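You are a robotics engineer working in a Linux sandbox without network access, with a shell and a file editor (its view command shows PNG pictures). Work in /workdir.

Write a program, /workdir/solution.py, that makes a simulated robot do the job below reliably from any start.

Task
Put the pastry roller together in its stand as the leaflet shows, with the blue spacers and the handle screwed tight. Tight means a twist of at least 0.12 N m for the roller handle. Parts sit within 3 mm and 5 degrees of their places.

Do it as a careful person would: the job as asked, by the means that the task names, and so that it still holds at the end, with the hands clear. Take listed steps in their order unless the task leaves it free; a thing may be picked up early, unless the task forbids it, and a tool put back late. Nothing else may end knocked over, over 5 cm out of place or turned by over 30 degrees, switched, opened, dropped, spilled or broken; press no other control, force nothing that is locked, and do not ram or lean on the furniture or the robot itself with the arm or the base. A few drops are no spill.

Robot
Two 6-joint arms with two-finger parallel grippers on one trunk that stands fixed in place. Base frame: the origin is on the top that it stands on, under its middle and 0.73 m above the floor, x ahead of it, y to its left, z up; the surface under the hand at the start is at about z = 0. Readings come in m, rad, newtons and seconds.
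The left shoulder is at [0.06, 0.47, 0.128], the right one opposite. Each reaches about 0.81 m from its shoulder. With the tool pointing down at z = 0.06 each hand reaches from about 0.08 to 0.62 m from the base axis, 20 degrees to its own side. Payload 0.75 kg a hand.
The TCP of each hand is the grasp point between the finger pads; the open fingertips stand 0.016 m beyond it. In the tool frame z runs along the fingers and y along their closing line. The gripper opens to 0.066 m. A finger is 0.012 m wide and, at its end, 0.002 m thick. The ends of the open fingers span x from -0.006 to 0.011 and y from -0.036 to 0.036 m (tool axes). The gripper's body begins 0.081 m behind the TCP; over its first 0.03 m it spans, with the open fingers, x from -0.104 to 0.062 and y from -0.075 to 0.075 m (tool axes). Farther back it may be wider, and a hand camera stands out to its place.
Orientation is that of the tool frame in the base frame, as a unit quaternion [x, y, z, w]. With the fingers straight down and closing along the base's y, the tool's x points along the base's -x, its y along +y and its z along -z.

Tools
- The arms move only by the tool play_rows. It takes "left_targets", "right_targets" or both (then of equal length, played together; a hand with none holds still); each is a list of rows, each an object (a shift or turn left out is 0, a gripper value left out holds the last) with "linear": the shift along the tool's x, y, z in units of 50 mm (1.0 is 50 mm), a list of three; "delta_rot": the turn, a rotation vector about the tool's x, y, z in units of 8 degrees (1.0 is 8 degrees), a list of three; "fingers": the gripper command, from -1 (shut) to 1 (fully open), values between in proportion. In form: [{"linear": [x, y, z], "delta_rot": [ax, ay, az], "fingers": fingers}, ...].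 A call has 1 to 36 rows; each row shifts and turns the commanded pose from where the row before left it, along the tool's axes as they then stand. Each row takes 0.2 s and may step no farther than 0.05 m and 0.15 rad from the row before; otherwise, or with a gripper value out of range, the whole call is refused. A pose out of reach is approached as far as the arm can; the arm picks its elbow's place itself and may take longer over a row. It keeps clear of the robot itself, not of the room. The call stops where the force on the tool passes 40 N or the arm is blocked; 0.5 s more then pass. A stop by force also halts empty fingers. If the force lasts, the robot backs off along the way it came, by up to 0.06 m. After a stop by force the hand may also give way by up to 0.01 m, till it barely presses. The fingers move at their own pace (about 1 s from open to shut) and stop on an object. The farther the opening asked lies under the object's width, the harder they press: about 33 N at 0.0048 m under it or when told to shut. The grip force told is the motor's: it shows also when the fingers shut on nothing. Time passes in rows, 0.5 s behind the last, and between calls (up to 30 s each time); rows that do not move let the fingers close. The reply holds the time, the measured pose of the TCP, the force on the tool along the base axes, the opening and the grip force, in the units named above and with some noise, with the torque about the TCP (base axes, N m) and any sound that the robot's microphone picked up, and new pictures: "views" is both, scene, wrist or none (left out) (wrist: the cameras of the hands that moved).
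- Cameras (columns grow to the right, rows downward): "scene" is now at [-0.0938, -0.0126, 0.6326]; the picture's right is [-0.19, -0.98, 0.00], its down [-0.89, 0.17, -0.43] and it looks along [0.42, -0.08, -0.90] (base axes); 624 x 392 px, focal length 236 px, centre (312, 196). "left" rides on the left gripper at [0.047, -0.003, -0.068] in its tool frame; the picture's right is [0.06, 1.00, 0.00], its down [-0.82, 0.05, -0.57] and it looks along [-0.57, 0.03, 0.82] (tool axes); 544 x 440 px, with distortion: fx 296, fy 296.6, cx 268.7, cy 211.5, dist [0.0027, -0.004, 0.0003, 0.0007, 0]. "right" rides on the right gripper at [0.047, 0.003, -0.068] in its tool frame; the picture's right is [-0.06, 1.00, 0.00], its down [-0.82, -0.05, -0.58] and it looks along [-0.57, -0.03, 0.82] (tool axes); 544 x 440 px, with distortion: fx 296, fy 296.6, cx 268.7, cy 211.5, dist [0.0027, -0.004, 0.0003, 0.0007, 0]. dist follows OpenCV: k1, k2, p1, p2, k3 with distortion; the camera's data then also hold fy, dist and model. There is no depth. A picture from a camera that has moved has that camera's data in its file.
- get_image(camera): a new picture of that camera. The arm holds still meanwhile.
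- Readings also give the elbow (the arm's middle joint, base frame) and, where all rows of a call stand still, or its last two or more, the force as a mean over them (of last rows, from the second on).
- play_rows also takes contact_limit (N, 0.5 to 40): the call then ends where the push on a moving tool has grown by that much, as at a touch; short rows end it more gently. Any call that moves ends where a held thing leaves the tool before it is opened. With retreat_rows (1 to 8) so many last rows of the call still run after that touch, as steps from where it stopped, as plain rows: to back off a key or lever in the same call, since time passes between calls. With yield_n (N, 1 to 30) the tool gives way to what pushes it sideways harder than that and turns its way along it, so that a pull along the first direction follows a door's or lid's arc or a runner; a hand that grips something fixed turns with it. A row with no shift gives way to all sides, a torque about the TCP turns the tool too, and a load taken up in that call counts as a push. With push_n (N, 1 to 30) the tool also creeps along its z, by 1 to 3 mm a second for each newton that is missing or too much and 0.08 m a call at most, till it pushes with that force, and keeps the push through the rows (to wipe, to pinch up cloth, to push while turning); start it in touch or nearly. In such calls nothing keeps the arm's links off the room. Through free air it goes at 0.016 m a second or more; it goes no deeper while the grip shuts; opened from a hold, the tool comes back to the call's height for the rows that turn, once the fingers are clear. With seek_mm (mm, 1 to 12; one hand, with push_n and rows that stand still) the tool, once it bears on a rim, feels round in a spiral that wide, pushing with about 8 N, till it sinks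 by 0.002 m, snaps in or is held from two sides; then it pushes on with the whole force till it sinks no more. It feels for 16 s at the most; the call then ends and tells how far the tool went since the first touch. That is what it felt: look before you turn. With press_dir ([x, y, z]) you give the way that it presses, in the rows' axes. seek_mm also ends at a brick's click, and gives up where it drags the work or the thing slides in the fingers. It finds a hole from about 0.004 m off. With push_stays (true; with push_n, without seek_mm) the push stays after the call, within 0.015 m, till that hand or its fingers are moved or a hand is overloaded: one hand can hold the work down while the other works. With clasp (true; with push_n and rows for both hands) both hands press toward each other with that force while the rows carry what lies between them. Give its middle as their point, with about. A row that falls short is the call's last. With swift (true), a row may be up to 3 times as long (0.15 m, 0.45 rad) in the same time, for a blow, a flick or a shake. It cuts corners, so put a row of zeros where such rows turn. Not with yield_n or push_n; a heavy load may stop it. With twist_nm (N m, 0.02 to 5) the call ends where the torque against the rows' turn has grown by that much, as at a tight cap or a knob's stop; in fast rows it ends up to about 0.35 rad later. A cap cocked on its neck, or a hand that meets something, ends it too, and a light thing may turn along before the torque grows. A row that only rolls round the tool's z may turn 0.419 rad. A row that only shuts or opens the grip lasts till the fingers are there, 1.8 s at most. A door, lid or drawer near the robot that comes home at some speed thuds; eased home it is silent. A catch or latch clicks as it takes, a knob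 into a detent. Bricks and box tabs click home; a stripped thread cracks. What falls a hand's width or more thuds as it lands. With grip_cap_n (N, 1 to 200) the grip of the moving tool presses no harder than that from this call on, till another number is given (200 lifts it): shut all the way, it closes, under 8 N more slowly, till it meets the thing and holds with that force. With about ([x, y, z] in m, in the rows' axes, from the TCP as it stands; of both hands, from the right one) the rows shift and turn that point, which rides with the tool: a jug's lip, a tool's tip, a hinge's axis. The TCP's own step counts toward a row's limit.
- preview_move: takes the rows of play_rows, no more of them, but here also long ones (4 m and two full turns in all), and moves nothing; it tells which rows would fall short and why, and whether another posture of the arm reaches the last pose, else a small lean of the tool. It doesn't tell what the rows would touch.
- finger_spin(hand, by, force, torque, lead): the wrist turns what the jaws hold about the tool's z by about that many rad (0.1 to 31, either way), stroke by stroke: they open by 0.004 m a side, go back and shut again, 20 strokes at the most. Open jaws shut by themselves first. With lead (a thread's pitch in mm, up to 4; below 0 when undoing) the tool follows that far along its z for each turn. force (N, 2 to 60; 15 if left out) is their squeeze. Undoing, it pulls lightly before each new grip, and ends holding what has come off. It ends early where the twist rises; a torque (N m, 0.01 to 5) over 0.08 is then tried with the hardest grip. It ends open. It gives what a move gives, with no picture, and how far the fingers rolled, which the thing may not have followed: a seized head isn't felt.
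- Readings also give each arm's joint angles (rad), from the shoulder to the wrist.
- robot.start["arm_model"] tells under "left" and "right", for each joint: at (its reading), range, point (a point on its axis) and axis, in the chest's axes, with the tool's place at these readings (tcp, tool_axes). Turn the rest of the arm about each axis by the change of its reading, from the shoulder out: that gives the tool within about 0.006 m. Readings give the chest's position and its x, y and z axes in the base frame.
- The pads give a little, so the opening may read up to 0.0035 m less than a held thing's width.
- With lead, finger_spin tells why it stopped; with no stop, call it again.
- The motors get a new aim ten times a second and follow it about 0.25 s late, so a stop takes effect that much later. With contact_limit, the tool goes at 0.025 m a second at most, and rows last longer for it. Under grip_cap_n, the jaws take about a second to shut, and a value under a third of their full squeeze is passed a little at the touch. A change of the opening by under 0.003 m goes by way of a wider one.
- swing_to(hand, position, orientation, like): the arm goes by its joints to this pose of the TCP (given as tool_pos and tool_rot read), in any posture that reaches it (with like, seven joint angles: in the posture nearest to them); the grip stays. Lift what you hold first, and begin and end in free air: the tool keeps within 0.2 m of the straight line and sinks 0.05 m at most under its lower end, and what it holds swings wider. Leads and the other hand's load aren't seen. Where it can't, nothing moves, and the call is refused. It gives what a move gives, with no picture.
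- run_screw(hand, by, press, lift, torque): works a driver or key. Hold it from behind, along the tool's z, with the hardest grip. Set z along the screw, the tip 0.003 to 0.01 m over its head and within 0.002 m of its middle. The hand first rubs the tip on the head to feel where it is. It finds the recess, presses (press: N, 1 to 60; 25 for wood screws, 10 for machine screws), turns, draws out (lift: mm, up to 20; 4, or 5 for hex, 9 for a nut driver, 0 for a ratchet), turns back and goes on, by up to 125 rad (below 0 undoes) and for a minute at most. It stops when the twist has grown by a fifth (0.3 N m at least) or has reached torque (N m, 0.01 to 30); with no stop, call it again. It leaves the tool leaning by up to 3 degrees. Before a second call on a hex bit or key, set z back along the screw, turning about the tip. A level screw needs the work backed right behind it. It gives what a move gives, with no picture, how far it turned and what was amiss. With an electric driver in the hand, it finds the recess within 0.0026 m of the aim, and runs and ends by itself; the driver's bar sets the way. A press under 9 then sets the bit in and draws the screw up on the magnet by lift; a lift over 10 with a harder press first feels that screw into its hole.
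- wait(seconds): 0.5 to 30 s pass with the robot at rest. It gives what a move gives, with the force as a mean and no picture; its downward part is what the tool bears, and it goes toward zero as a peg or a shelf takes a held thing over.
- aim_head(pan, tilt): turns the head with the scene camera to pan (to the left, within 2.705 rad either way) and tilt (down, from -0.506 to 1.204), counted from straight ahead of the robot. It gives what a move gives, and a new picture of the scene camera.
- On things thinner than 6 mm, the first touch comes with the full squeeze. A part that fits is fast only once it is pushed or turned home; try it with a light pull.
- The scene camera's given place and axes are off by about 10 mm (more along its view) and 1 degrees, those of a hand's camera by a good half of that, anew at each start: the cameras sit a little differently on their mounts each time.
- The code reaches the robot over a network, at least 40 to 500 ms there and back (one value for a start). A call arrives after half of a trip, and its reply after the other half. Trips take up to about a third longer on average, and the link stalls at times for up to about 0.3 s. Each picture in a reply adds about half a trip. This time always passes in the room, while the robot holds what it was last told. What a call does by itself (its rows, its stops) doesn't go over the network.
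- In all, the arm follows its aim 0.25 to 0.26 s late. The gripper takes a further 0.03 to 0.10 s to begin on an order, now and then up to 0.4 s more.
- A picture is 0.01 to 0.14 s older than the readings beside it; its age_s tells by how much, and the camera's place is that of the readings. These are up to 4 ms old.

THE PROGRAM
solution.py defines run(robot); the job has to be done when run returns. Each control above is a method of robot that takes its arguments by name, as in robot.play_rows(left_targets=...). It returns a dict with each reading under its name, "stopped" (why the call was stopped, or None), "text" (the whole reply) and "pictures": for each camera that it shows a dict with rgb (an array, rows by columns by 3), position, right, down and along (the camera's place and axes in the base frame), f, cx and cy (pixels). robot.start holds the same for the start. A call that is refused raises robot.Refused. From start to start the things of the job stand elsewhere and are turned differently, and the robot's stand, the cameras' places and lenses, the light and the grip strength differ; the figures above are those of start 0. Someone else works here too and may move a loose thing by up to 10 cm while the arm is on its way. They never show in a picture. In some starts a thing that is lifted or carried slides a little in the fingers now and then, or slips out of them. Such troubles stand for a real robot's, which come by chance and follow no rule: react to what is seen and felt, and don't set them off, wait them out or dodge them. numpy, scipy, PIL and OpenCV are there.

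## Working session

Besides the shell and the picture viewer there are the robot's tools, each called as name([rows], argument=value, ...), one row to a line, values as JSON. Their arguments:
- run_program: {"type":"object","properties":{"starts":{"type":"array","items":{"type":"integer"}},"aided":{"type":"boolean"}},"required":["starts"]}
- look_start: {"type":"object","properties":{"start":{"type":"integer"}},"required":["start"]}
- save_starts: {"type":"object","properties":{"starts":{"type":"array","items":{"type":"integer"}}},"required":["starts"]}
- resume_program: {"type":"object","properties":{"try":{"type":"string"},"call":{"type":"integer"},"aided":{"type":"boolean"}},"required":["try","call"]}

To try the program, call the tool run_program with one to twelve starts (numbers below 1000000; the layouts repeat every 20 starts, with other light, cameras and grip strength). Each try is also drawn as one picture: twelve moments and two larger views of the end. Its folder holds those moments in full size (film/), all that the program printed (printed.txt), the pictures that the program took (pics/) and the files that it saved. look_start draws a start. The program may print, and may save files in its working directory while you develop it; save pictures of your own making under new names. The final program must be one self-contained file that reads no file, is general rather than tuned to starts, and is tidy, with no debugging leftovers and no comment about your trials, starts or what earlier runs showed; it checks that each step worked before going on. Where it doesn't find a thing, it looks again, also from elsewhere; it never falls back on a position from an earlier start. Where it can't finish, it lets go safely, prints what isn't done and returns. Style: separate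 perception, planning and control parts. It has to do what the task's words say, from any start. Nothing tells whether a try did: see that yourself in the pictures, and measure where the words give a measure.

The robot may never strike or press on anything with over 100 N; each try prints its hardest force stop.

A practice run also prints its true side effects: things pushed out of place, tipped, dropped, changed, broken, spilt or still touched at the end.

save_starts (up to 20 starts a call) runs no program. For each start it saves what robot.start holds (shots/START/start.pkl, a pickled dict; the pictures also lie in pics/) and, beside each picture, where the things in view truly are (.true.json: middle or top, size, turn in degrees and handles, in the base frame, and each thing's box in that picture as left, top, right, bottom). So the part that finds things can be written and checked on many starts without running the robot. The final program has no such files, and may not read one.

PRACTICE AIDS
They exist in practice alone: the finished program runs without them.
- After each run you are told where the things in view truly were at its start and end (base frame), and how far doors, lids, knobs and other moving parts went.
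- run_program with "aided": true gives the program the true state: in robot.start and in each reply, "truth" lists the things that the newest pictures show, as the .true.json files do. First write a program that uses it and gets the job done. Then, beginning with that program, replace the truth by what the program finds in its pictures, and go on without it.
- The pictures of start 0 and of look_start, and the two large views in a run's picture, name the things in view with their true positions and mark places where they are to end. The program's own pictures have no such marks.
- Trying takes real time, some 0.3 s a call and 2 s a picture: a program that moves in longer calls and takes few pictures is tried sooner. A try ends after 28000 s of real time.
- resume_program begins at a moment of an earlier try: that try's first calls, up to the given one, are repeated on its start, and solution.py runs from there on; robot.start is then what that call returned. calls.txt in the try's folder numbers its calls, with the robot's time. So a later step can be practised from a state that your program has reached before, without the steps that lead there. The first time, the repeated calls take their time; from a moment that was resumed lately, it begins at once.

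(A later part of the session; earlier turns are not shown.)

run_program(starts=[0], aided=true)

```text
start 0: the program ran to its end; ended at 33 s after 32 calls; force stops 0; side effects: none; picture: runs/002_start0/film.png
truly, at the start (base frame, m): roller axle middle [0.28, 0.15, 0.103], turned -70.0 degrees; fluted wheel middle [0.274, -0.146, 0.019], turned -49.0 degrees; blue spacer middle [0.369, 0.19, 0.014], turned -117.0 degrees; fluted wheel middle [0.119, -0.308, 0.019], turned -165.0 degrees; blue spacer middle [0.111, 0.081, 0.014], turned -42.0 degrees; fluted wheel middle [0.067, -0.147, 0.014], turned -113.0 degrees; blue spacer middle [0.106, 0.006, 0.014], turned 45.0 degrees; fluted wheel middle [0.235, -0.33, 0.019], turned -48.0 degrees; roller handle middle [0.394, -0.084, 0.041], turned -85.0 degrees; red spacer middle [0.31, 0.245, 0.019], turned -90.0 degrees; roller stand middle [0.23, 0.0, 0.034], turned -90.0 degrees; red spacer middle [0.22, 0.3, 0.019], turned -90.0 degrees; roller board middle [0.25, 0.0, 0.02], turned -90.0 degrees; red spacer middle [0.19, 0.183, 0.019], turned -90.0 degrees; roller leaflet middle [0.52, 0.0, 0.133], turned -90.0 degrees
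truly, at the end (base frame, m): roller axle middle [0.28, 0.15, 0.103], turned -70.0 degrees; fluted wheel middle [0.274, -0.146, 0.019], turned -49.0 degrees; blue spacer middle [0.369, 0.19, 0.014], turned -117.0 degrees; fluted wheel middle [0.119, -0.308, 0.019], turned -165.0 degrees; blue spacer middle [0.111, 0.081, 0.014], turned -42.0 degrees; fluted wheel middle [0.067, -0.147, 0.014], turned -113.0 degrees; blue spacer middle [0.106, 0.006, 0.014], turned 45.0 degrees; fluted wheel middle [0.235, -0.33, 0.019], turned -48.0 degrees; roller handle middle [0.394, -0.084, 0.041], turned -85.0 degrees; red spacer middle [0.19, 0.183, 0.019], turned -90.0 degrees; red spacer middle [0.22, 0.3, 0.019], turned -90.0 degrees; roller stand middle [0.23, 0.0, 0.034], turned -90.0 degrees; roller board middle [0.25, 0.0, 0.02], turned -90.0 degrees; red spacer middle [0.31, 0.245, 0.019], turned -90.0 degrees; roller leaflet middle [0.52, 0.0, 0.133], turned -90.0 degrees
: [0.1214, 0.4182, 0.4231]
right_tool_pos: [0.3065, -0.196, 0.2512]
right_tool_rot: [-0.001, 1.0, -0.006, -0.002]
right_contact_force: [8.2, 9.5, 3.5]
right_torque: [0.12, -0.21, -0.01]
right_finger_gap: 0.0658
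right_grip_force: 0.1
right_joint angles: [0.84, 0.042, 0.0, 1.443, -0.003, 1.669, 0.836]
right_elbow: [0.1076, -0.4145, 0.4234]
right joints allow a turn about the tool's z of: [2.094, -3.84]
chest position: [-0.0002, 0.0001, 0.1279]
chest axes: [[1.0, 0.0, 0.0], [0.0, 1.0, 0.0], [0.0, 0.0, 1.0]]
head pan, tilt: [-0.188, 1.131]
[0.3065, -0.1966, 0.2508] 7.9
[0.3064, -0.1968, 0.2508] 8.8
[0.3064, -0.1969, 0.2508] 9.7
go right [ 0.22  -0.146  0.1  ] err [ 1.4 -1.5 11.3] [ 1.0313 -0.9167  0.    ] None F [1.0, 1.5, 5.4] J [1.11, 0.063, 0.0, 1.894, -0.005, 1.164, 1.112] t 11.8
go right [ 0.26  -0.146  0.06 ] err [-3.3 -2.6 -2. ] [-0.4584  0.3438  0.4584] None F [-5.8, -7.5, -0.4] J [1.023, 0.206, 0.0, 1.894, 0.0, 1.051, 1.016] t 13.4
go right [ 0.26  -0.146  0.14 ] err [ -1.7  -0.4 -13.8] [-1.2604  0.8021 -0.2292] None F [0.0, 1.4, -6.5] J [1.021, 0.134, 0.0, 1.745, 0.0, 1.29, 1.025] t 15.1
go right [ 0.36  -0.084  0.11 ] err [ 0.  -0.4 12.5] [ 1.1459 -0.9167 -0.1146] None F [-9.0, -10.3, -3.4] J [0.911, 0.464, 0.0, 1.267, -0.002, 1.388, 0.911] t 16.7
go right [0.21 0.   0.1 ] err [1.5 2.6 0.6] [ 0.2292 -0.4584  0.1146] None F [-4.2, -14.3, -2.6] J [1.262, 0.52, 0.0, 1.246, -0.003, 1.37, 1.26] t 19.0
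go right [0.21 0.   0.11] err [0.  0.5 1.4] [-0.0297 -0.2036 -0.1107] None F [-8.7, -16.4, -2.3] J [1.084, 0.682, 0.0, 1.018, 0.457, 1.691, 1.082] t 21.0
go right [ 0.25 -0.25  0.2 ] err [ 1.   2.9 -3.4] [-0.3438  1.375  -0.1146] None F [6.5, 8.3, 3.3] J [0.853, -0.195, 0.0, 1.894, 0.014, 1.466, 0.853] t 23.9
go left [0.25 0.2  0.26] err [ 0.4 -1.8 -4.7] [ 0.6875  0.     -0.1146] None F [6.9, -9.5, 2.6] J [0.963, -0.082, 0.0, 1.576, -0.007, 1.658, 0.962] t 25.5
go left [0.25 0.15 0.24] err [-2.7  9.7  5.6] [-0.2292 -0.3438  0.2292] None F [-5.0, 10.6, -5.8] J [1.03, 0.007, 0.0, 1.506, -0.003, 1.621, 1.033] t 26.6
go left [0.15 0.15 0.24] err [ 5.6 -9.4 -5.8] [0.573 0.    0.   ] None F [4.1, -13.0, 5.6] J [1.29, -0.049, 0.0, 1.607, -0.003, 1.593, 1.29] t 28.4
go left [0.15 0.15 0.12] err [-0.7 -0.4 11.7] [-1.375  -0.5729  0.    ] None F [0.6, -0.3, 4.8] J [1.3, -0.051, 0.0, 1.958, -0.003, 1.208, 1.3] t 30.2
go left [0.15 0.15 0.07] err [-3.2 -0.6 -1.3] [-0.1146  0.     -0.1146] None F [1.2, -1.3, 6.0] J [1.306, 0.054, 0.0, 2.063, 0.002, 1.023, 1.302] t 31.9
```

```bash
cd /workdir; ls runs/*/ runs/002_start0/pics; head -c 7000 runs/002_start0/printed.txt; cat runs/002_start0/calls.txt | cut -c1-200 | head -12; python3 - <<'E'
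import cv2, numpy as np,glob
fs=sorted(glob.glob('runs/002_start0/pics/*.png'));print(fs)
E
```

```text
runs/002_start0/:
calls.txt
film
film.png
pics
printed.txt
solution.py

runs/002_start0/pics:
000_left.json
000_left.png
000_right.json
000_right.png
000_scene.json
000_scene.png
002_right.json
002_right.png
004_right.json
004_right.png
006_right.json
006_right.png
013_right.json
013_right.png
016_right.json
016_right.png
019_right.json
019_right.png
022_right.json
022_right.png
024_right.json
024_right.png
029_left.json
029_left.png
031_left.json
031_left.png
033_left.json
033_left.png
036_left.json
036_left.png
037_scene.json
037_scene.png
[{'name': 'roller axle', 'centre': [0.28, 0.15, 0.103], 'size': [0.026, 0.028, 0.189], 'yaw': -70.0, 'tilt': 0, 'foot_top_z': [0.009, 0.198]}, {'name': 'fluted wheel', 'centre': [0.274, -0.146, 0.019], 'size': [0.057, 0.057, 0.02], 'yaw': -49.0, 'tilt': 0, 'foot_top_z': [0.009, 0.029]}, {'name': 'blue spacer', 'centre': [0.369, 0.19, 0.014], 'size': [0.024, 0.023, 0.01], 'yaw': -117.0, 'tilt': 0, 'foot_top_z': [0.009, 0.019]}, {'name': 'fluted wheel', 'centre': [0.119, -0.308, 0.019], 'size': [0.057, 0.057, 0.02], 'yaw': -165.0, 'tilt': 0, 'foot_top_z': [0.009, 0.029]}, {'name': 'blue spacer', 'centre': [0.111, 0.081, 0.014], 'size': [0.024, 0.023, 0.01], 'yaw': -42.0, 'tilt': 0, 'foot_top_z': [0.009, 0.019]}, {'name': 'fluted wheel', 'centre': [0.067, -0.147, 0.014], 'size': [0.057, 0.057, 0.02], 'yaw': -113.0, 'tilt': 27, 'foot_top_z': [-0.013, 0.041]}, {'name': 'blue spacer', 'centre': [0.106, 0.006, 0.014], 'size': [0.024, 0.023, 0.01], 'yaw': 45.0, 'tilt': 0, 'foot_top_z': [0.009, 0.019]}, {'name': 'fluted wheel', 'centre': [0.235, -0.33, 0.019], 'size': [0.057, 0.057, 0.02], 'yaw': -48.0, 'tilt': 0, 'foot_top_z': [0.009, 0.029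]}, {'name': 'roller handle', 'centre': [0.394, -0.084, 0.041], 'size': [0.026, 0.028, 0.064], 'yaw': -85.0, 'tilt': 0, 'foot_top_z': [0.009, 0.073]}, {'name': 'red spacer', 'centre': [0.31, 0.245, 0.019], 'size': [0.024, 0.023, 0.02], 'yaw': -90.0, 'tilt': 0, 'foot_top_z': [0.009, 0.029]}, {'name': 'roller stand', 'centre': [0.23, 0.0, 0.034], 'size': [0.12, 0.12, 0.05], 'yaw': -90.0, 'tilt': 0, 'foot_top_z': [0.009, 0.059]}, {'name': 'red spacer', 'centre': [0.22, 0.3, 0.019], 'size': [0.024, 0.023, 0.02], 'yaw': -90.0, 'tilt': 0, 'foot_top_z': [0.009, 0.029]}, {'name': 'roller board', 'centre': [0.25, 0.0, 0.02], 'size': [0.76, 0.34, 0.039], 'yaw': -90.0, 'tilt': 0, 'foot_top_z': [0.0, 0.039]}, {'name': 'red spacer', 'centre': [0.19, 0.183, 0.019], 'size': [0.024, 0.023, 0.02], 'yaw': -90.0, 'tilt': 0, 'foot_top_z': [0.009, 0.029]}, {'name': 'roller leaflet', 'centre': [0.52, 0.0, 0.133], 'size': [0.42, 0.193, 0.265], 'yaw': -90.0, 'tilt': 0, 'foot_top_z': [0.0, 0.265]}]
go right [ 0.36 -0.1   0.26] err [-0.8  2.9 -9.6] [-0.81    1.1052  0.0089] None F [9.1, 15.2, 7.0] J [0.981, 0.342, 0.0, 1.049, -0.208, 1.625, 0.953] t 1.4
go right [0.36 0.   0.26] err [  0.1 -25.8  11.2] [ 1.1655 -0.7418 -0.0776] None F [-2.3, -4.9, -0.8] J [1.061, 0.764, 0.0, 0.243, -0.248, 1.969, 0.949] t 3.2
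go right [0.36 0.08 0.26] err [   0.1 -105.5   11.4] [ 1.2953 -0.7575 -0.1764] None F [-2.0, -5.0, -0.6] J [1.061, 0.773, 0.0, 0.227, -0.25, 1.976, 0.948] t 4.5
taken
dict_keys(['stopped', 'text', 'taken', 'truth', 'pictures'])
go right [ 0.3  -0.2   0.26] err [ 6.5  4.  -8.8] [-0.6875  0.2292  0.1146] None F [8.2, 9.5, 3.5] J [0.84, 0.042, 0.0, 1.443, -0.003, 1.669, 0.836] t 7.0
t: 7.0
left_tool_pos: [0.3504, 0.2289, 0.2279]
left_tool_rot: [0.001, 1.0, 0.003, -0.004]
left_contact_force: [-0.7, -0.3, -0.5]
left_torque: [0.01, 0.0, -0.03]
left_finger_gap: 0.0662
left_grip_force: 0.1
left_joint angles: [0.693, 0.066, 0.0, 1.491, 0.0, 1.595, 0.691]
left_elbow: [0.1214, 0.4182, 0.4231]
right_tool_pos: [0.3065, -0.196, 0.2512]
right_tool_rot: [-0.001, 1.0, -0.006, -0.002]
right_contact_force: [8.2, 9.5, 3.5]
right_torque: [0.12, -0.21, -0.01]
right_finger_gap: 0.0658
right_grip_force: 0.1
right_joint angles: [0.84, 0.042, 0.0, 1.443, -0.003, 1.669, 0.836]
right_elbow: [0.1076, -0.4145, 0.4234]
right joints allow a turn about the tool's z of: [2.094, -3.84]
chest position: [-0.0002, 0.0001, 0.1279]
chest axes: [[1.0, 0.0, 0.0], [0.0, 1.0, 0.0], [0.0, 0.0, 1.0]]
head pan, tilt: [-0.188, 1.131]
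[0.3065, -0.1966, 0.2508] 7.9
[0.3064, -0.1968, 0.2508] 8.8
[0.3064, -0.1969, 0.2508] 9.7
go right [ 0.22  -0.146  0.1  ] err [ 1.4 -1.5 11.3] [ 1.0313 -0.9167  0.    ] None F [1.0, 1.5, 5.4] J [1.11, 0.063, 0.0, 1.894, -0.005, 1.164, 1.112] t 11.8
go right [ 0.26  -0.146  0.06 ] err [-3.3 -2.6 -2. ] [-0.4584  0.3438  0.4584] None F [-5.8, -7.5, -0.4] J [1.023, 0.206, 0.0, 1.894, 0.0, 1.051, 1.016] t 13.4
go right [ 0.26  -0.146  0.14 ] err [ -1.7  -0.4 -13.8] [-1.2604  0.8021 -0.2292] None F [0.0, 1.4, -6.5] J [1.021, 0.134, 0.0, 1.745, 0.0, 1.29, 1.025] t 15.1
go right [ 0.36  -0.084  0.11 ] err [ 0.  -0.4 12.5] [ 1.1459 -0.9167 -0.1146] None F [-9.0, -10.3, -3.4] J [0.911, 0.464, 0.0, 1.267, -0.002, 1.388, 0.911] t 16.7
go right [0.21 0.   0.1 ] err [1.5 2.6 0.6] [ 0.2292 -0.4584  0.1146] None F [-4.2, -14.3, -2.6] J [1.262, 0.52, 0.0, 1.246, -0.003, 1.37, 1.26] t 19.0
go right [0.21 0.   0.11] err [0.  0.5 1.4] [-0.0297 -0.2036 -0.1107] None F [-8.7, -16.4, -2.3] J [1.084, 0.682, 0.0, 1.018, 0.457, 1.691, 1.082] t 21.0
go right [ 0.25 -0.25  0.2 ] err [ 1.   2.9 -3.4] [-0.3438  1.375  -0.1146] None F [6.5, 8.3, 3.3] J [0.853, -0.195, 0.0, 1.894, 0.014, 1.466, 0.853] t 23.9
go left [0.25 0.2  0.26] err [ 0.4 -1.8 -4.7] [ 0.6875  0.     -0.1146] None F [6.9, -9.5, 2.6] J [0.963, -0.082, 0.0, 1.576, -0.007, 1.658, 0.962] t 25.5
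go left [0.25 0.15 0.24] err [-2.7  9.7  5.6] [-0.2292 -0.3438  0.2292] None F [-5.0, 10.6, -5.8] J [1.03, 0.007, 0.0, 1.506, -0.003, 1.621, 1.033] t 26.6
go left [0.15 0.15 0.24] err [ 5.6 -9.4 -5.8] [0.573 0.    0.   ] None F [4.1, -13.0, 5.6] J [1.29, -0.049, 0.0, 1.607, -0.003, 1.593, 1.29] t 28.4
go left [0.15 0.15 0.12] err [-0.7 -0.4 11.7] [-1.375  -0.5729  0.    ] None F [0.6, -0.3, 4.8] J [1.3, -0.051, 0.0, 1.958, -0.003, 1.208, 1.3] t 30.2
go left [0.15 0.15 0.07] err [-3.2 -0.6 -1.3] [-0.1146  0.     -0.1146] None F [1.2, -1.3, 6.0] J [1.306, 0.054, 0.0, 2.063, 0.002, 1.023, 1.302] t 31.9
1 1.4 s play_rows
2 1.6 s get_image
3 3.2 s play_rows
4 3.5 s get_image
5 4.5 s play_rows
6 4.7 s get_image
7 7.0 s play_rows
8 7.9 s play_rows
9 8.8 s play_rows
10 9.7 s play_rows
11 11.8 s play_rows
12 12.0 s get_image
['runs/002_start0/pics/000_left.png', 'runs/002_start0/pics/000_right.png', 'runs/002_start0/pics/000_scene.png', 'runs/002_start0/pics/002_right.png', 'runs/002_start0/pics/004_right.png', 'runs/002_start0/pics/006_right.png', 'runs/002_start0/pics/013_right.png', 'runs/002_start0/pics/016_right.png', 'runs/002_start0/pics/019_right.png', 'runs/002_start0/pics/022_right.png', 'runs/002_start0/pics/024_right.png', 'runs/002_start0/pics/029_left.png', 'runs/002_start0/pics/031_left.png', 'runs/002_start0/pics/033_left.png', 'runs/002_start0/pics/036_left.png', 'runs/002_start0/pics/037_scene.png']
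```

```bash
cd /workdir; cat > mont.py <<'E'
import cv2, numpy as np, sys, os
def mont(fs,out,cols=3,scale=1.0):
    ims=[]
    for f in fs:
        im=cv2.imread(f) if isinstance(f,str) else f
        if scale!=1: im=cv2.resize(im,None,fx=scale,fy=scale,interpolation=cv2.INTER_CUBIC if scale>1 else cv2.INTER_AREA)
        if isinstance(f,str): cv2.putText(im,os.path.basename(f)[:-4],(3,14),0,0.5,(0,255,0),1)
        ims.append(im)
    H=max(i.shape[0] for i in ims);W=max(i.shape[1] for i in ims)
    rows=(len(ims)+cols-1)//cols
    o=np.zeros((rows*H,min(cols,len(ims))*W,3),np.uint8)
    for k,im in enumerate(ims):
        o[k//cols*H:k//cols*H+im.shape[0],k%cols*W:k%cols*W+im.shape[1]]=im
    cv2.imwrite(out,o)
if __name__=='__main__':
    mont(sys.argv[3:],'v/m.png',int(sys.argv[1]),float(sys.argv[2]))
E
cd runs/002_start0/pics; python3 -c "
import cv2
im=cv2.imread('006_right.png');im=cv2.rotate(im,cv2.ROTATE_180);cv2.imwrite('/workdir/v/l.png',cv2.resize(im,None,fx=2.2,fy=2.2,interpolation=cv2.INTER_CUBIC))"; cd /workdir; P=runs/002_start0/pics; python3 mont.py 3 1 $P/0{13,16,19,22,24}_right.png $P/0{29,31,33,36}_left.png
```

```text
(no output)
```

View /workdir/v/l.png

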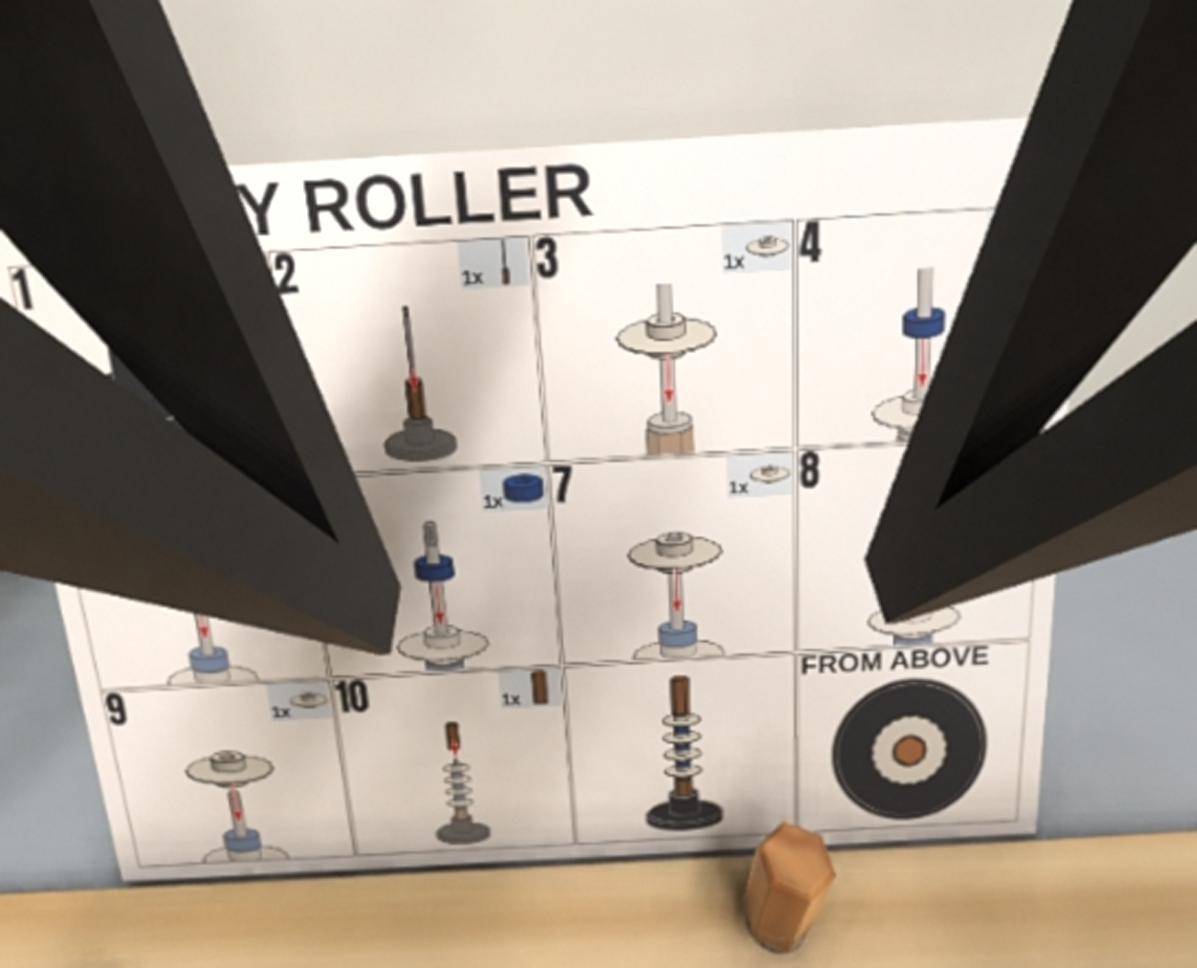

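View /workdir/v/m.png

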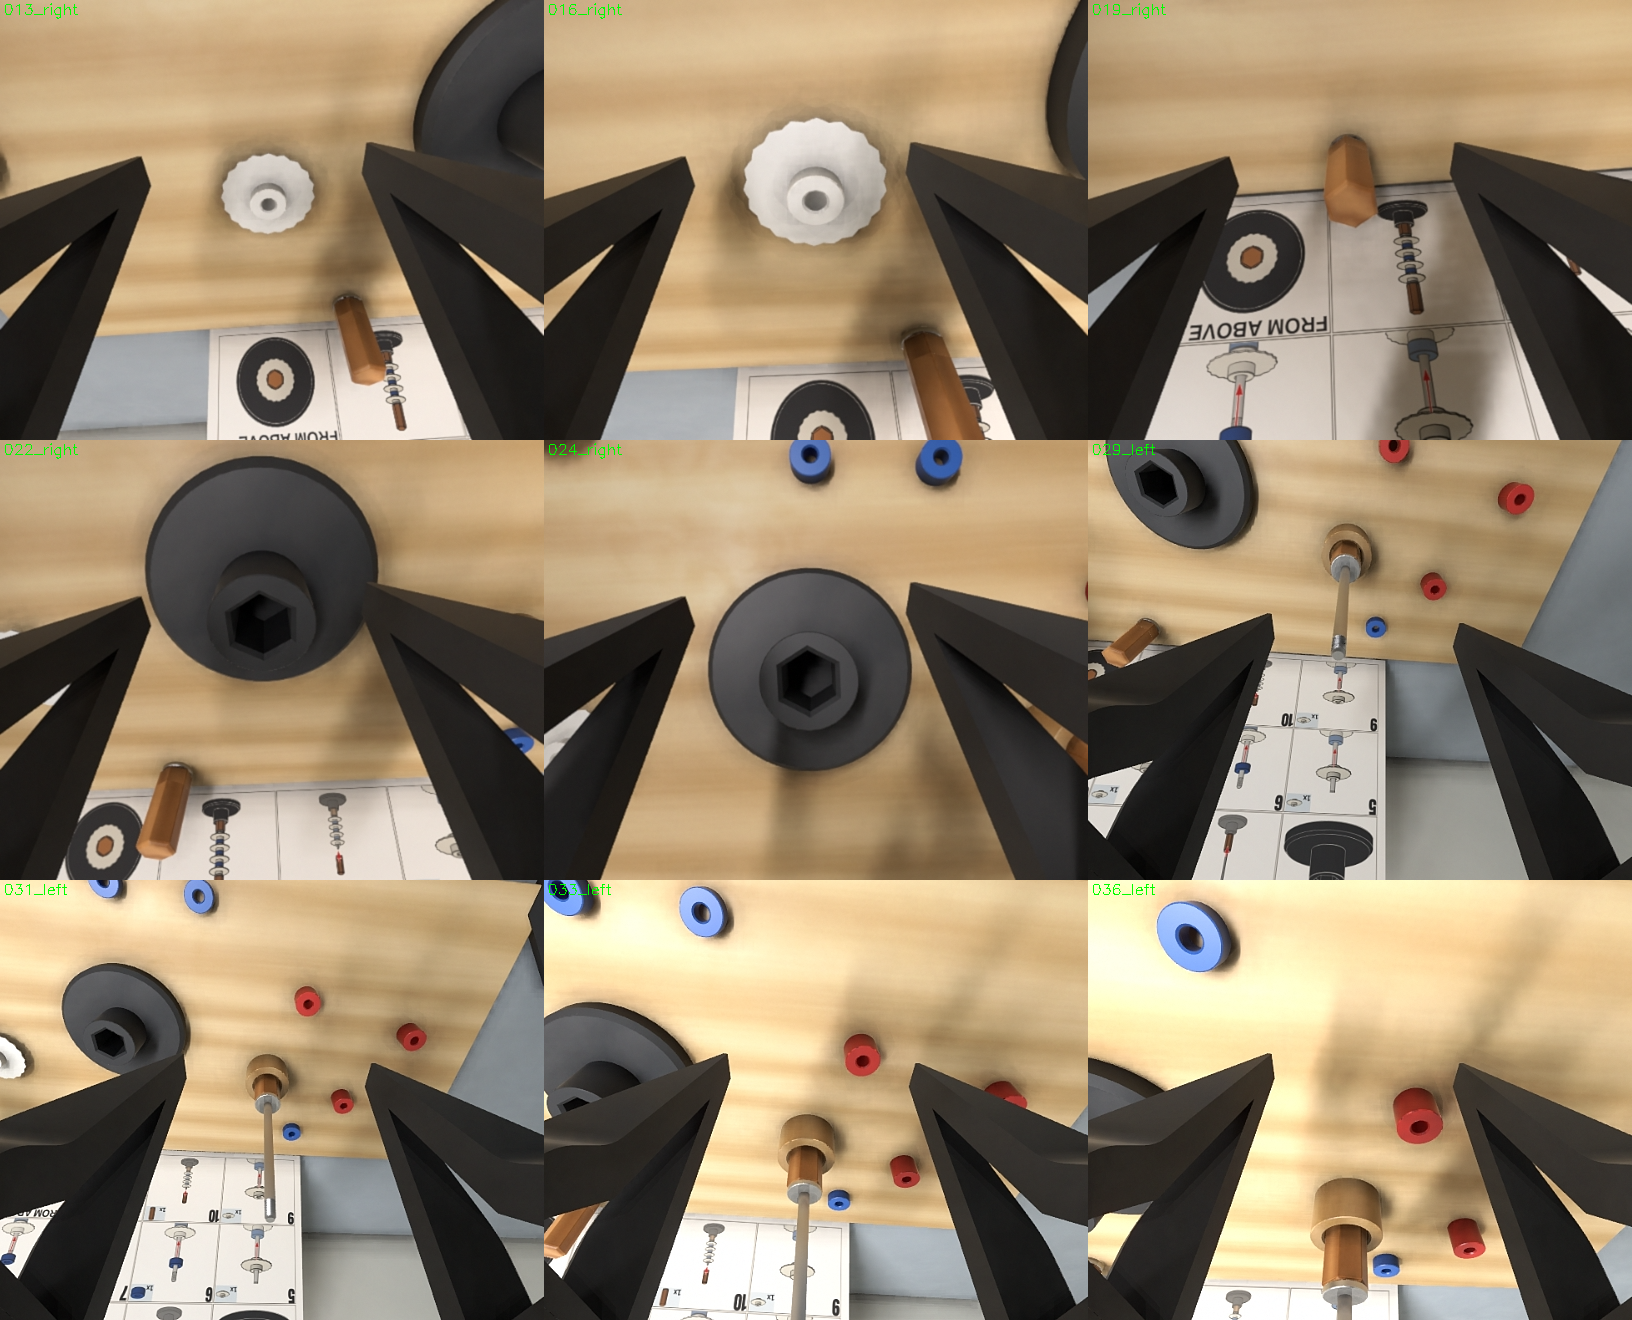

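```bash
cd /workdir
cat > base.py <<'E'
import numpy as np, cv2, pickle
from scipy.spatial.transform import Rotation as Rot
np.set_printoptions(precision=4, suppress=True, linewidth=200)
DOWN=np.diag([-1.,1.,-1.])
def rz(a): return Rot.from_euler('z',a,degrees=True).as_matrix()
def ry(a): return Rot.from_euler('y',a,degrees=True).as_matrix()
def rx(a): return Rot.from_euler('x',a,degrees=True).as_matrix()
def rot(v): return cv2.Rodrigues(np.asarray(v,float))[0]
def rotvec(R): return Rot.from_matrix(R).as_rotvec()
def lean(head,tilt):
    "tool leaning so that it points toward heading, camera on top"
    return rz(head+180)@ry(tilt)@DOWN
class Kin:
    def __init__(s,m,chest):
        k=[0,1,3,4,5,6]
        s.at=np.array(m['at'])[k]; s.rng=np.array(m['range'])[k]
        s.pt=np.array(m['point'])[k]+chest; s.ax=np.array(m['axis'])[k]; s.ax/=np.linalg.norm(s.ax,axis=1)[:,None]
        s.tcp=np.array(m['tcp'])+chest; s.R=Rot.from_matrix(np.array(m['tool_axes']).T).as_matrix()
    def fk(s,q,jac=False):
        R=np.eye(3);t=np.zeros(3);A=[];P=[]
        for i in range(6):
            A.append(R@s.ax[i]);P.append(R@s.pt[i]+t)
            Q=rot(s.ax[i]*(q[i]-s.at[i]))
            t=t+R@(s.pt[i]-Q@s.pt[i]);R=R@Q
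        p=R@s.tcp+t
        if jac:
            A=np.array(A);P=np.array(P)
            return p,R@s.R,np.vstack([np.cross(A,p-P).T,A.T]),P
        return p,R@s.R
    def ik(s,p,R,q):
        q=np.array(q,float)
        for _ in range(60):
            a,A,J,_=s.fk(q,True)
            e=np.r_[p-a,rotvec(R@A.T)]
            if np.abs(e).max()<1e-7: return q
            d=np.linalg.solve(J.T@J+1e-6*np.eye(6),J.T@e)
            q+=d*min(1,0.3/np.abs(d).max())
        return None
    def solve(s,p,R):
        w=p-0.2*R[:,2]-s.pt[1]
        az=np.arctan2(w[1],w[0]);sg=s.ax[0,2]
        yaw=np.arctan2(-R[0,1],R[1,1])
        j6=(az-yaw+np.pi)%(2*np.pi)-np.pi
        q=s.ik(p,R,[sg*az,0.1,1.5,0,1.5,sg*j6])
        if q is None: return None
        q[5]=(q[5]+np.pi)%(2*np.pi)-np.pi
        if (q<s.rng[:,0]+0.03).any() or (q>s.rng[:,1]-0.03).any() or q[4]<0.3 or q[2]<0.45: return None
        return q
class Bot:
    def __init__(s,robot):
        s.r=robot; s.last=robot.start; s.log=[]
        s.kin={h:Kin(robot.start['arm_model'][h],np.array([0,0,0.128])) for h in('left','right')}
        s.cmd={h:s.pose(h) for h in s.kin}
        s.qc={h:s.kin[h].ik(*s.cmd[h],s.q(h)) for h in s.kin}
    def q(s,h): return np.array(s.last[h+'_joint angles'])[[0,1,3,4,5,6]]
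    def pose(s,h):
        return np.array(s.last[h+'_tool_pos']), Rot.from_quat(s.last[h+'_tool_rot']).as_matrix()
    def play(s,h,qs,fingers=None,tag='',**kw):
        rows=[]
        for q in qs:
            p,R=s.kin[h].fk(q);p0,R0=s.cmd[h]
            d=dict(linear=list(R0.T@(p-p0)/0.05),delta_rot=list(rotvec(R0.T@R)/np.radians(8)))
            if fingers is not None: d['fingers']=fingers
            rows.append(d);s.cmd[h]=(p,R);s.qc[h]=np.array(q)
        for i in range(0,len(rows),36):
            s.last=s.r.play_rows(**{h+'_targets':rows[i:i+36]},**kw)
            if s.last['stopped']: print('STOP',s.last['stopped'])
        s.log.append(dict(kind='move',h=h,tag=tag,qc=s.qc[h].copy(),r={k:v for k,v in s.last.items() if k!='pictures'}))
    def goq(s,h,q,fingers=None,speed=1,**kw):
        q0=s.qc[h];k=s.kin[h]
        ps=[k.fk(q0+(q-q0)*t) for t in np.linspace(0,1,11)]
        n=max(max(np.linalg.norm(a[0]-b[0])/0.035,np.linalg.norm(rotvec(a[1].T@b[1]))/0.13) for a,b in zip(ps,ps[1:]))
        n=max(1,int(np.ceil(n*10/speed)))
        s.play(h,[q0+(q-q0)*(i+1)/n for i in range(n)]+[q,q],fingers,**kw)
    def go(s,h,p,R,fingers=None,**kw):
        q=s.kin[h].solve(np.array(p,float),R)
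        if q is None: print('no ik',p); return False
        s.goq(h,q,fingers,**kw); return True
    def pic(s,c,tag=''):
        o=s.r.get_image(camera=c)
        s.log.append(dict(kind='pic',h=c,tag=tag,pic=o['pictures'][c],truth=o.get('truth'),qc=s.qc.get(c),r={k:v for k,v in s.last.items() if k!='pictures'}))
        return o['pictures'][c]
    def save(s):
        pickle.dump(dict(start=dict(s.r.start),log=s.log),open('log.pkl','wb'))
E
cat base.py > solution.py; cat >> solution.py <<'E'
def run(robot):
    b=Bot(robot)
    rng=np.random.default_rng(0)
    S=np.array([t['centre'] for t in robot.start['truth'] if t['name']=='roller stand'][0])
    park={'left':([0.3,0.45,0.27],DOWN),'right':([0.3,-0.45,0.27],DOWN)}
    for h in park: b.go(h,*park[h])
    b.pic('scene')
    for h in ('right','left'):
        k=b.kin[h]; L=[]
        while len(L)<22:
            tilt=rng.choice([0,15,31,31,45]); R=lean(rng.uniform(-180,180),tilt)
            look=R@np.array([-0.57,0,0.82])
            z=rng.uniform(0.23,0.28) if h=='left' or len(L)<12 else rng.uniform(0.13,0.2)
            tgt=np.array([S[0]+rng.uniform(-.08,.05),S[1]+(rng.uniform(-.25,.05) if h=='right' else rng.uniform(-.05,.25)),0])
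            p=tgt+look*z/look[2]
            if p[0]>S[0]+0.10 or p[0]<0.12 or (p-0.12*R[:,2])[0]>S[0]+0.12 or (p-0.12*R[:,2])[0]<0.12: continue
            if z<0.23 and p[1]>S[1]-0.1: continue
            q=k.solve(p,R)
            if q is not None and np.linalg.norm((p-0.2*R[:,2]-k.pt[0])[:2])>0.2: L.append(q)
        L.sort(key=lambda q:q[5])
        for q in L:
            b.goq(h,q); b.pic(h,'cal')
        # hysteresis: one joint at a time
        b.go(h,[S[0],S[1]+(-0.1 if h=='right' else 0.1),0.24],lean(30 if h=='right' else -30,31))
        q0=b.qc[h].copy()
        if h=='right':
          for j in range(6):
            for d in [0.06,0.05,0.04,0.03,0.02,0,-0.06,-0.05,-0.04,-0.03,-0.02,0]:
                q=q0.copy();q[j]+=d
                b.goq(h,q,tag=f'hy{j}')
                if d==0: b.pic(h,f'hy{j}')
        b.go(h,*park[h])
    b.save()
E
```

```text
(no output)
```

run_program(starts=[6], aided=true)

```text
start 6: the program ran to its end; ended at 246 s after 181 calls; force stops 0; side effects: none; picture: runs/003_start6/film.png
truly, at the start (base frame, m): roller axle middle [0.33, 0.15, 0.103], turned -70.0 degrees; fluted wheel middle [0.132, -0.196, 0.019], turned 99.0 degrees; blue spacer middle [0.438, -0.095, 0.014], turned 61.0 degrees; fluted wheel middle [0.244, -0.3, 0.019], turned 173.0 degrees; blue spacer middle [0.182, 0.269, 0.014], turned -152.0 degrees; fluted wheel middle [0.16, -0.009, 0.019], turned 41.0 degrees; blue spacer middle [0.146, 0.105, 0.014], turned 136.0 degrees; fluted wheel middle [0.427, -0.177, 0.019], turned 179.0 degrees; roller handle middle [0.426, -0.278, 0.041], turned 170.0 degrees; roller stand middle [0.28, 0.0, 0.034], turned -90.0 degrees; red spacer middle [0.24, 0.183, 0.019],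 turned -90.0 degrees; roller board middle [0.3, 0.0, 0.02], turned -90.0 degrees; red spacer middle [0.36, 0.245, 0.019], turned -90.0 degrees; red spacer middle [0.27, 0.3, 0.019], turned -90.0 degrees; roller leaflet middle [0.57, 0.0, 0.133], turned -90.0 degrees
truly, at the end (base frame, m): roller axle middle [0.33, 0.15, 0.103], turned -70.0 degrees; fluted wheel middle [0.132, -0.196, 0.019], turned 99.0 degrees; blue spacer middle [0.438, -0.095, 0.014], turned 61.0 degrees; fluted wheel middle [0.244, -0.3, 0.019], turned 173.0 degrees; blue spacer middle [0.182, 0.269, 0.014], turned -152.0 degrees; fluted wheel middle [0.16, -0.009, 0.019], turned 41.0 degrees; blue spacer middle [0.146, 0.105, 0.014], turned 136.0 degrees; fluted wheel middle [0.427, -0.177, 0.019], turned 179.0 degrees; roller handle middle [0.426, -0.278, 0.041], turned 170.0 degrees; red spacer middle [0.27, 0.3, 0.019], turned -90.0 degrees; red spacer middle [0.36, 0.245, 0.019], turned -90.0 degrees; red spacer middle [0.24, 0.183, 0.019], turned -90.0 degrees
```

```bash
cd /workdir; ls -la runs/003_start6; df -h . | tail -1; python3 - <<'E'
from base import *
from mont import mont
d=pickle.load(open('runs/003_start6/log.pkl','rb'))
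kin={h:Kin(d['start']['arm_model'][h],np.array([0,0,0.128])) for h in('left','right')}
n=0
for e in d['log']:
    if e['kind']=='move':
        h=e['h'];q=np.array(e['r'][h+'_joint angles'])[[0,1,3,4,5,6]]
        p,R=kin[h].fk(q)
        if e['tag']=='':
            n+=1
            if n%2==0: print(h[0],q.round(2),((q-e['qc'])*1000).round(0),((p-e['r'][h+'_tool_pos'])*1000).round(1))
for j in range(6):
    E=[e for e in d['log'] if e['kind']=='move' and e['tag']==f'hy{j}']
    q0=E[-1]['qc'][j]
    print(j,[(round((e['qc'][j]-q0)*1000),round((np.array(e['r']['right_joint angles'])[[0,1,3,4,5,6]][j]-q0)*1000)) for e in E])
ims=[e['pic']['rgb'][...,::-1].copy() for e in d['log'] if e['kind']=='pic' and e['tag']=='cal']
mont(ims[::2],'v/m.png',6,0.5)
E
```

```text
total 44280
drwxr-xr-x 4 agent agent     4096 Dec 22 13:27 .
drwxr-xr-x 4 agent agent     4096 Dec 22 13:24 ..
-rw-r--r-- 1 agent agent     3803 Jan  1  1970 calls.txt
drwxr-xr-x 2 agent agent     4096 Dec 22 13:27 film
-rw-r--r-- 1 agent agent  1482133 Jan  1  1970 film.png
-rw-r--r-- 1 agent agent 43829440 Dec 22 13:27 log.pkl
drwxr-xr-x 2 agent agent     4096 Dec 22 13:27 pics
-rw-r--r-- 1 agent agent        0 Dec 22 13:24 printed.txt
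-rw-r--r-- 1 agent agent     5688 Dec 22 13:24 solution.py
/dev/vda        252G  1.5G   80G   2% /
r [ 0.07 -0.37  1.81  0.01  1.71  0.07] [-17.  11.  -1.  14.   3. -12.] [ 0.1 -0.1  0.1]
r [ 1.32  0.27  1.16 -0.49  1.47 -2.02] [ -1. -14.  12.  -2.  -6.   1.] [-0.  -0.2  0.1]
r [ 1.38 -0.28  2.22 -0.85  0.94 -1.68] [-3.  8. -1. -1. -5.  3.] [ 0.1  0.  -0.1]
r [ 1.23  0.26  1.2  -0.42  2.03 -0.92] [ -1. -20.  19.   4. -11.  -1.] [ 0.1  0.1 -0.1]
r [ 1.24  0.34  1.01 -0.06  2.05 -0.2 ] [ -0. -13.   8.  -6.  -0.   1.] [ 0.3 -0.5 -0.3]
r [0.58 0.43 1.48 0.71 1.61 1.03] [-0. -9.  8.  4.  7. -8.] [-1.   0.2 -0.2]
r [0.94 0.4  1.   0.53 1.88 1.35] [  0. -14.  10.  -5.  -5.  -5.] [ 0.7 -0.1  0.3]
r [ 0.18 -0.16  1.93  0.79  1.48  1.4 ] [ -7.  14.  15.   4.   2. -16.] [0.1 0.3 0.3]
r [0.83 0.35 1.08 0.55 1.79 1.48] [ -2. -11.  15.   4.  -6.  -5.] [ 0.1  0.5 -0.4]
r [ 0.48 -0.1   1.79  0.56  1.44  1.56] [ -4.  15.  -1.  10.  -1. -10.] [ 0.   0.1 -0.4]
r [0.92 0.2  1.23 0.54 1.66 1.68] [ -5. -17.  16.  -0.  -3.  -4.] [-0.3 -0.2  0.2]
r [ 0.8  -0.44  2.08  0.38  0.78  2.6 ] [-12.   2.   0.  18.   6. -21.] [ 0.4 -0.2  0.3]
r [ 0.06 -0.37  1.82  0.02  1.7   0.06] [-24.   9.   6.  17.  -9. -24.] [ 0.2 -0.3  0.1]
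l [ 1.27  0.38  1.06 -0.41  1.33 -2.3 ] [  2. -11.  16.  -8.  -3.  -2.] [ 0.4  0.1 -0.1]
l [ 1.25  0.29  1.24 -0.51  1.44 -1.89] [ 0. -8.  8. -0.  3.  1.] [-0.4 -0.7 -0.1]
l [ 1.33  0.04  1.55 -0.52  1.71 -1.29] [  6. -11.  10.  -5.  -4.  -5.] [ 0.1  0.2 -0.1]
l [ 1.1   0.17  1.35 -0.39  2.   -0.81] [ 2. -2. -6. -5. -6. -2.] [0.6 0.1 0. ]
l [ 0.9   0.18  1.32 -0.17  2.15 -0.33] [  2. -12.   7.  -3.  -5.  -3.] [0.3 0.1 0.2]
l [0.7  0.04 1.48 0.33 2.08 0.68] [ 1. 18. -9. -3. 10. -2.] [-0.1 -0.   0.2]
l [ 1.22 -0.23  1.79 -0.    1.6   1.14] [ 1. 13. -8. -3.  6.  1.] [0.4 0.  0.4]
l [ 0.18 -0.22  1.92  0.78  1.61  1.36] [ -8.  14.   7.   0.  15. -17.] [-0.1  0.3 -0.1]
l [0.96 0.42 0.92 0.56 1.86 1.52] [-5. -8.  8.  0. -4. -3.] [ 0.1 -0.1  0. ]
l [ 0.76 -0.12  1.79  0.43  1.14  2.2 ] [ 0. 15. -7.  2.  8. -5.] [-0.2 -0.1  0.5]
l [ 0.74 -0.2   1.85  0.26  1.02  2.63] [ 4. 13. -8.  0. 11.  0.] [-0.  -0.2  0.4]
l [ 0.07 -0.37  1.81  0.01  1.7   0.07] [-11.   9.  -2.   9.  -6. -12.] [-0.4 -0.4  0.3]
0 [(60, 60), (50, 55), (40, 42), (30, 34), (20, 25), (0, 4), (-60, -59), (-50, -52), (-40, -40), (-30, -34), (-20, -20), (0, -5)]
1 [(60, 44), (50, 44), (40, 44), (30, 44), (20, 40), (0, 18), (-60, -45), (-50, -45), (-40, -47), (-30, -45), (-20, -37), (0, -19)]
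2 [(60, 61), (50, 61), (40, 58), (30, 47), (20, 32), (0, 18), (-60, -45), (-50, -43), (-40, -40), (-30, -28), (-20, -17), (0, -2)]
3 [(60, 62), (50, 59), (40, 45), (30, 32), (20, 29), (0, 6), (-60, -58), (-50, -58), (-40, -48), (-30, -37), (-20, -27), (0, -6)]
4 [(60, 50), (50, 50), (40, 44), (30, 34), (20, 22), (0, 4), (-60, -57), (-50, -55), (-40, -53), (-30, -38), (-20, -31), (0, -6)]
5 [(60, 63), (50, 59), (40, 50), (30, 31), (20, 30), (0, 14), (-60, -52), (-50, -52), (-40, -44), (-30, -32), (-20, -25), (0, 2)]
```

View /workdir/v/m.png

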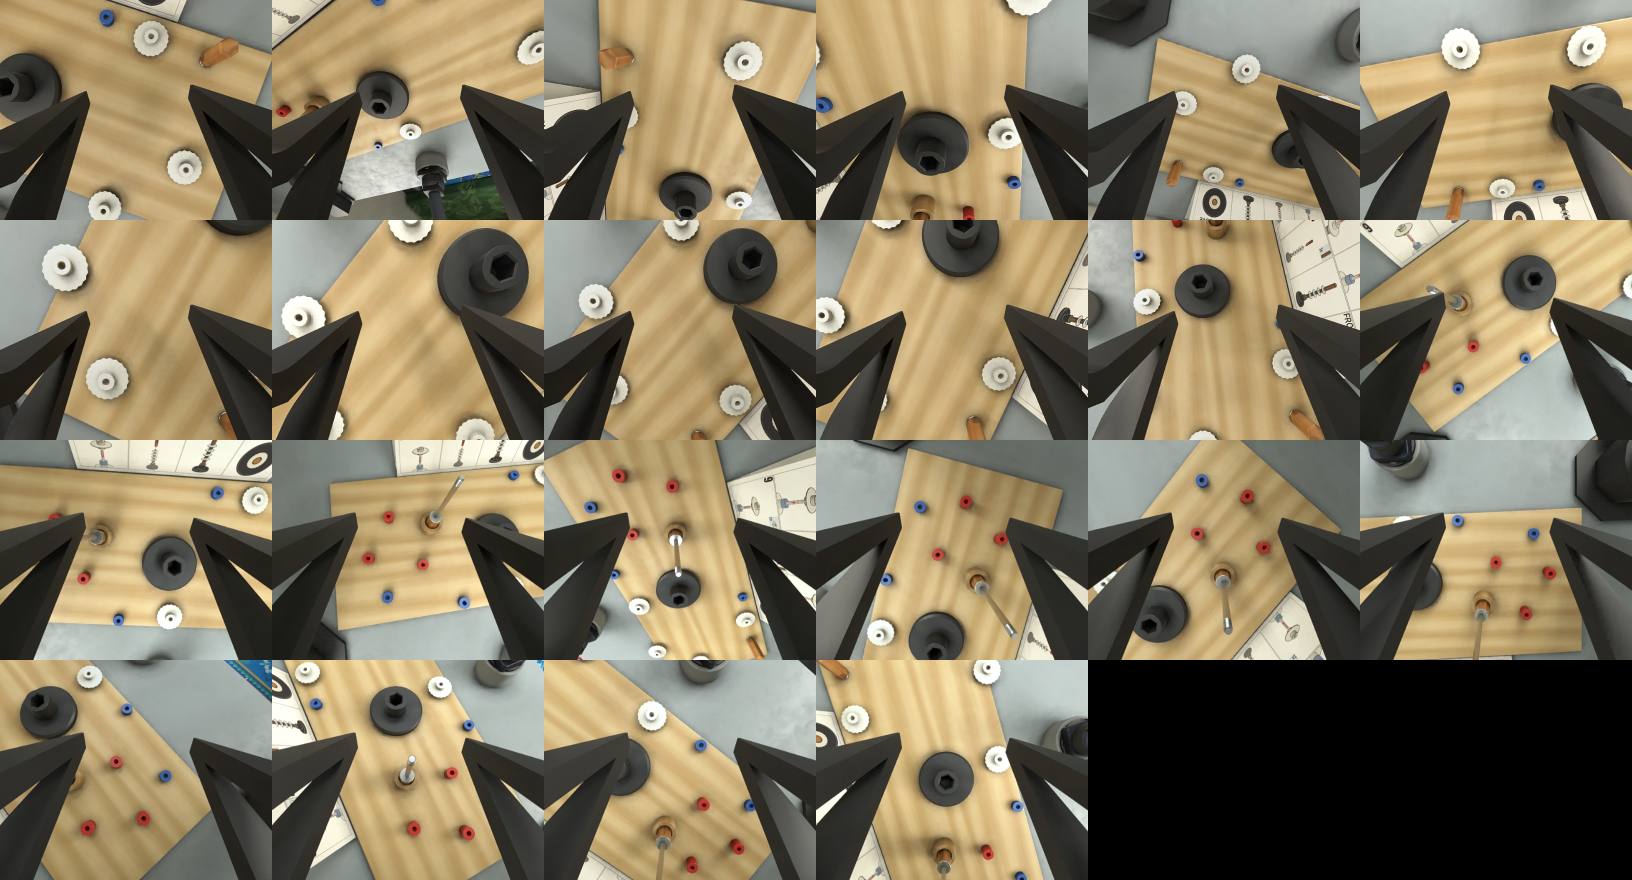

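```bash
cd /workdir; cat >> base.py <<'E'
    def swing(s,h,p,R):
        p=np.array(p,float);q=s.kin[h].solve(p,R)
        s.last=s.r.swing_to(hand=h,position=list(p),orientation=list(Rot.from_matrix(R).as_quat()),like=list(np.insert(q,2,0)))
        s.cmd[h]=(p,R);s.qc[h]=q
        print('swing',h,((s.q(h)-q)*1000).round(),(s.pose(h)[0]-p)*1000,s.last['t'],s.last['stopped'])
        s.log.append(dict(kind='move',h=h,tag='swing',qc=s.qc[h].copy(),r={k:v for k,v in s.last.items() if k!='pictures'}))
E
cat base.py > solution.py; cat >> solution.py <<'E'
def run(robot):
    b=Bot(robot)
    park={'left':([0.3,0.45,0.27],DOWN),'right':([0.3,-0.45,0.27],DOWN)}
    for h in park: b.swing(h,*park[h])
    def go(h,p,R,pic=True,**kw):
        if b.go(h,p,R,**kw):
            print(h,p,((b.q(h)-b.qc[h])*1000).round())
            if pic: b.pic(h,'geo')
    h='right'
    go(h,[0.3,-0.45,0.27],DOWN,False)
    go(h,[0.39,-0.205,0.2],lean(35+180,-40),False)
    go(h,[0.39,-0.205,0.06],lean(35+180,-30))
    go(h,[0.39,-0.205,0.045],lean(35+180,-30))
    go(h,[0.39,-0.205,0.2],lean(35+180,-30),False)
    go(h,[0.39,-0.30,0.2],lean(30+180,-30),False)
    go(h,[0.39,-0.30,0.05],lean(30+180,-25))
    go(h,[0.39,-0.30,0.2],lean(30+180,-25),False)
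    go(h,[0.25,-0.075,0.2],lean(65+180,-30),False)
    go(h,[0.25,-0.075,0.05],lean(65+180,-35))
    go(h,[0.25,-0.075,0.2],lean(65+180,-30),False)
    go(h,[0.28,0.0,0.2],lean(160,31),False)
    go(h,[0.28,0.0,0.09],lean(160,31))
    go(h,[0.28,0.0,0.2],lean(160,31),False)
    go(h,[0.244,-0.3,0.2],lean(150,31),False)
    go(h,[0.244,-0.3,0.06],lean(150,31))
    go(h,[0.244,-0.3,0.06],lean(150,31),fingers=-0.35)
    go(h,[0.244,-0.3,0.06],lean(150,31),fingers=-1)
    go(h,[0.244,-0.3,0.2],lean(150,31),False,fingers=-0.35)
    h='left'
    go(h,[0.30,0.19,0.27],lean(-50+180,-35),False)
    go(h,[0.305,0.18,0.19],lean(-50+180,-40))
    go(h,[0.30,0.185,0.10],lean(-50+180,-30))
    go(h,[0.305,0.18,0.28],lean(-50+180,-40),False)
    go(h,[0.27,0.04,0.28],lean(-90+180,-50),False)
    for R in (rz(90)@DOWN,DOWN,rz(135)@DOWN):
        go('right',[0.27,-0.10,0.23],R,False); b.pic('left','grip')
    go('right',[0.27,-0.04,0.25],rz(90)@DOWN,False); b.pic('left','grip')
    b.pic('scene')
    b.save()
E
```

```text
(no output)
```

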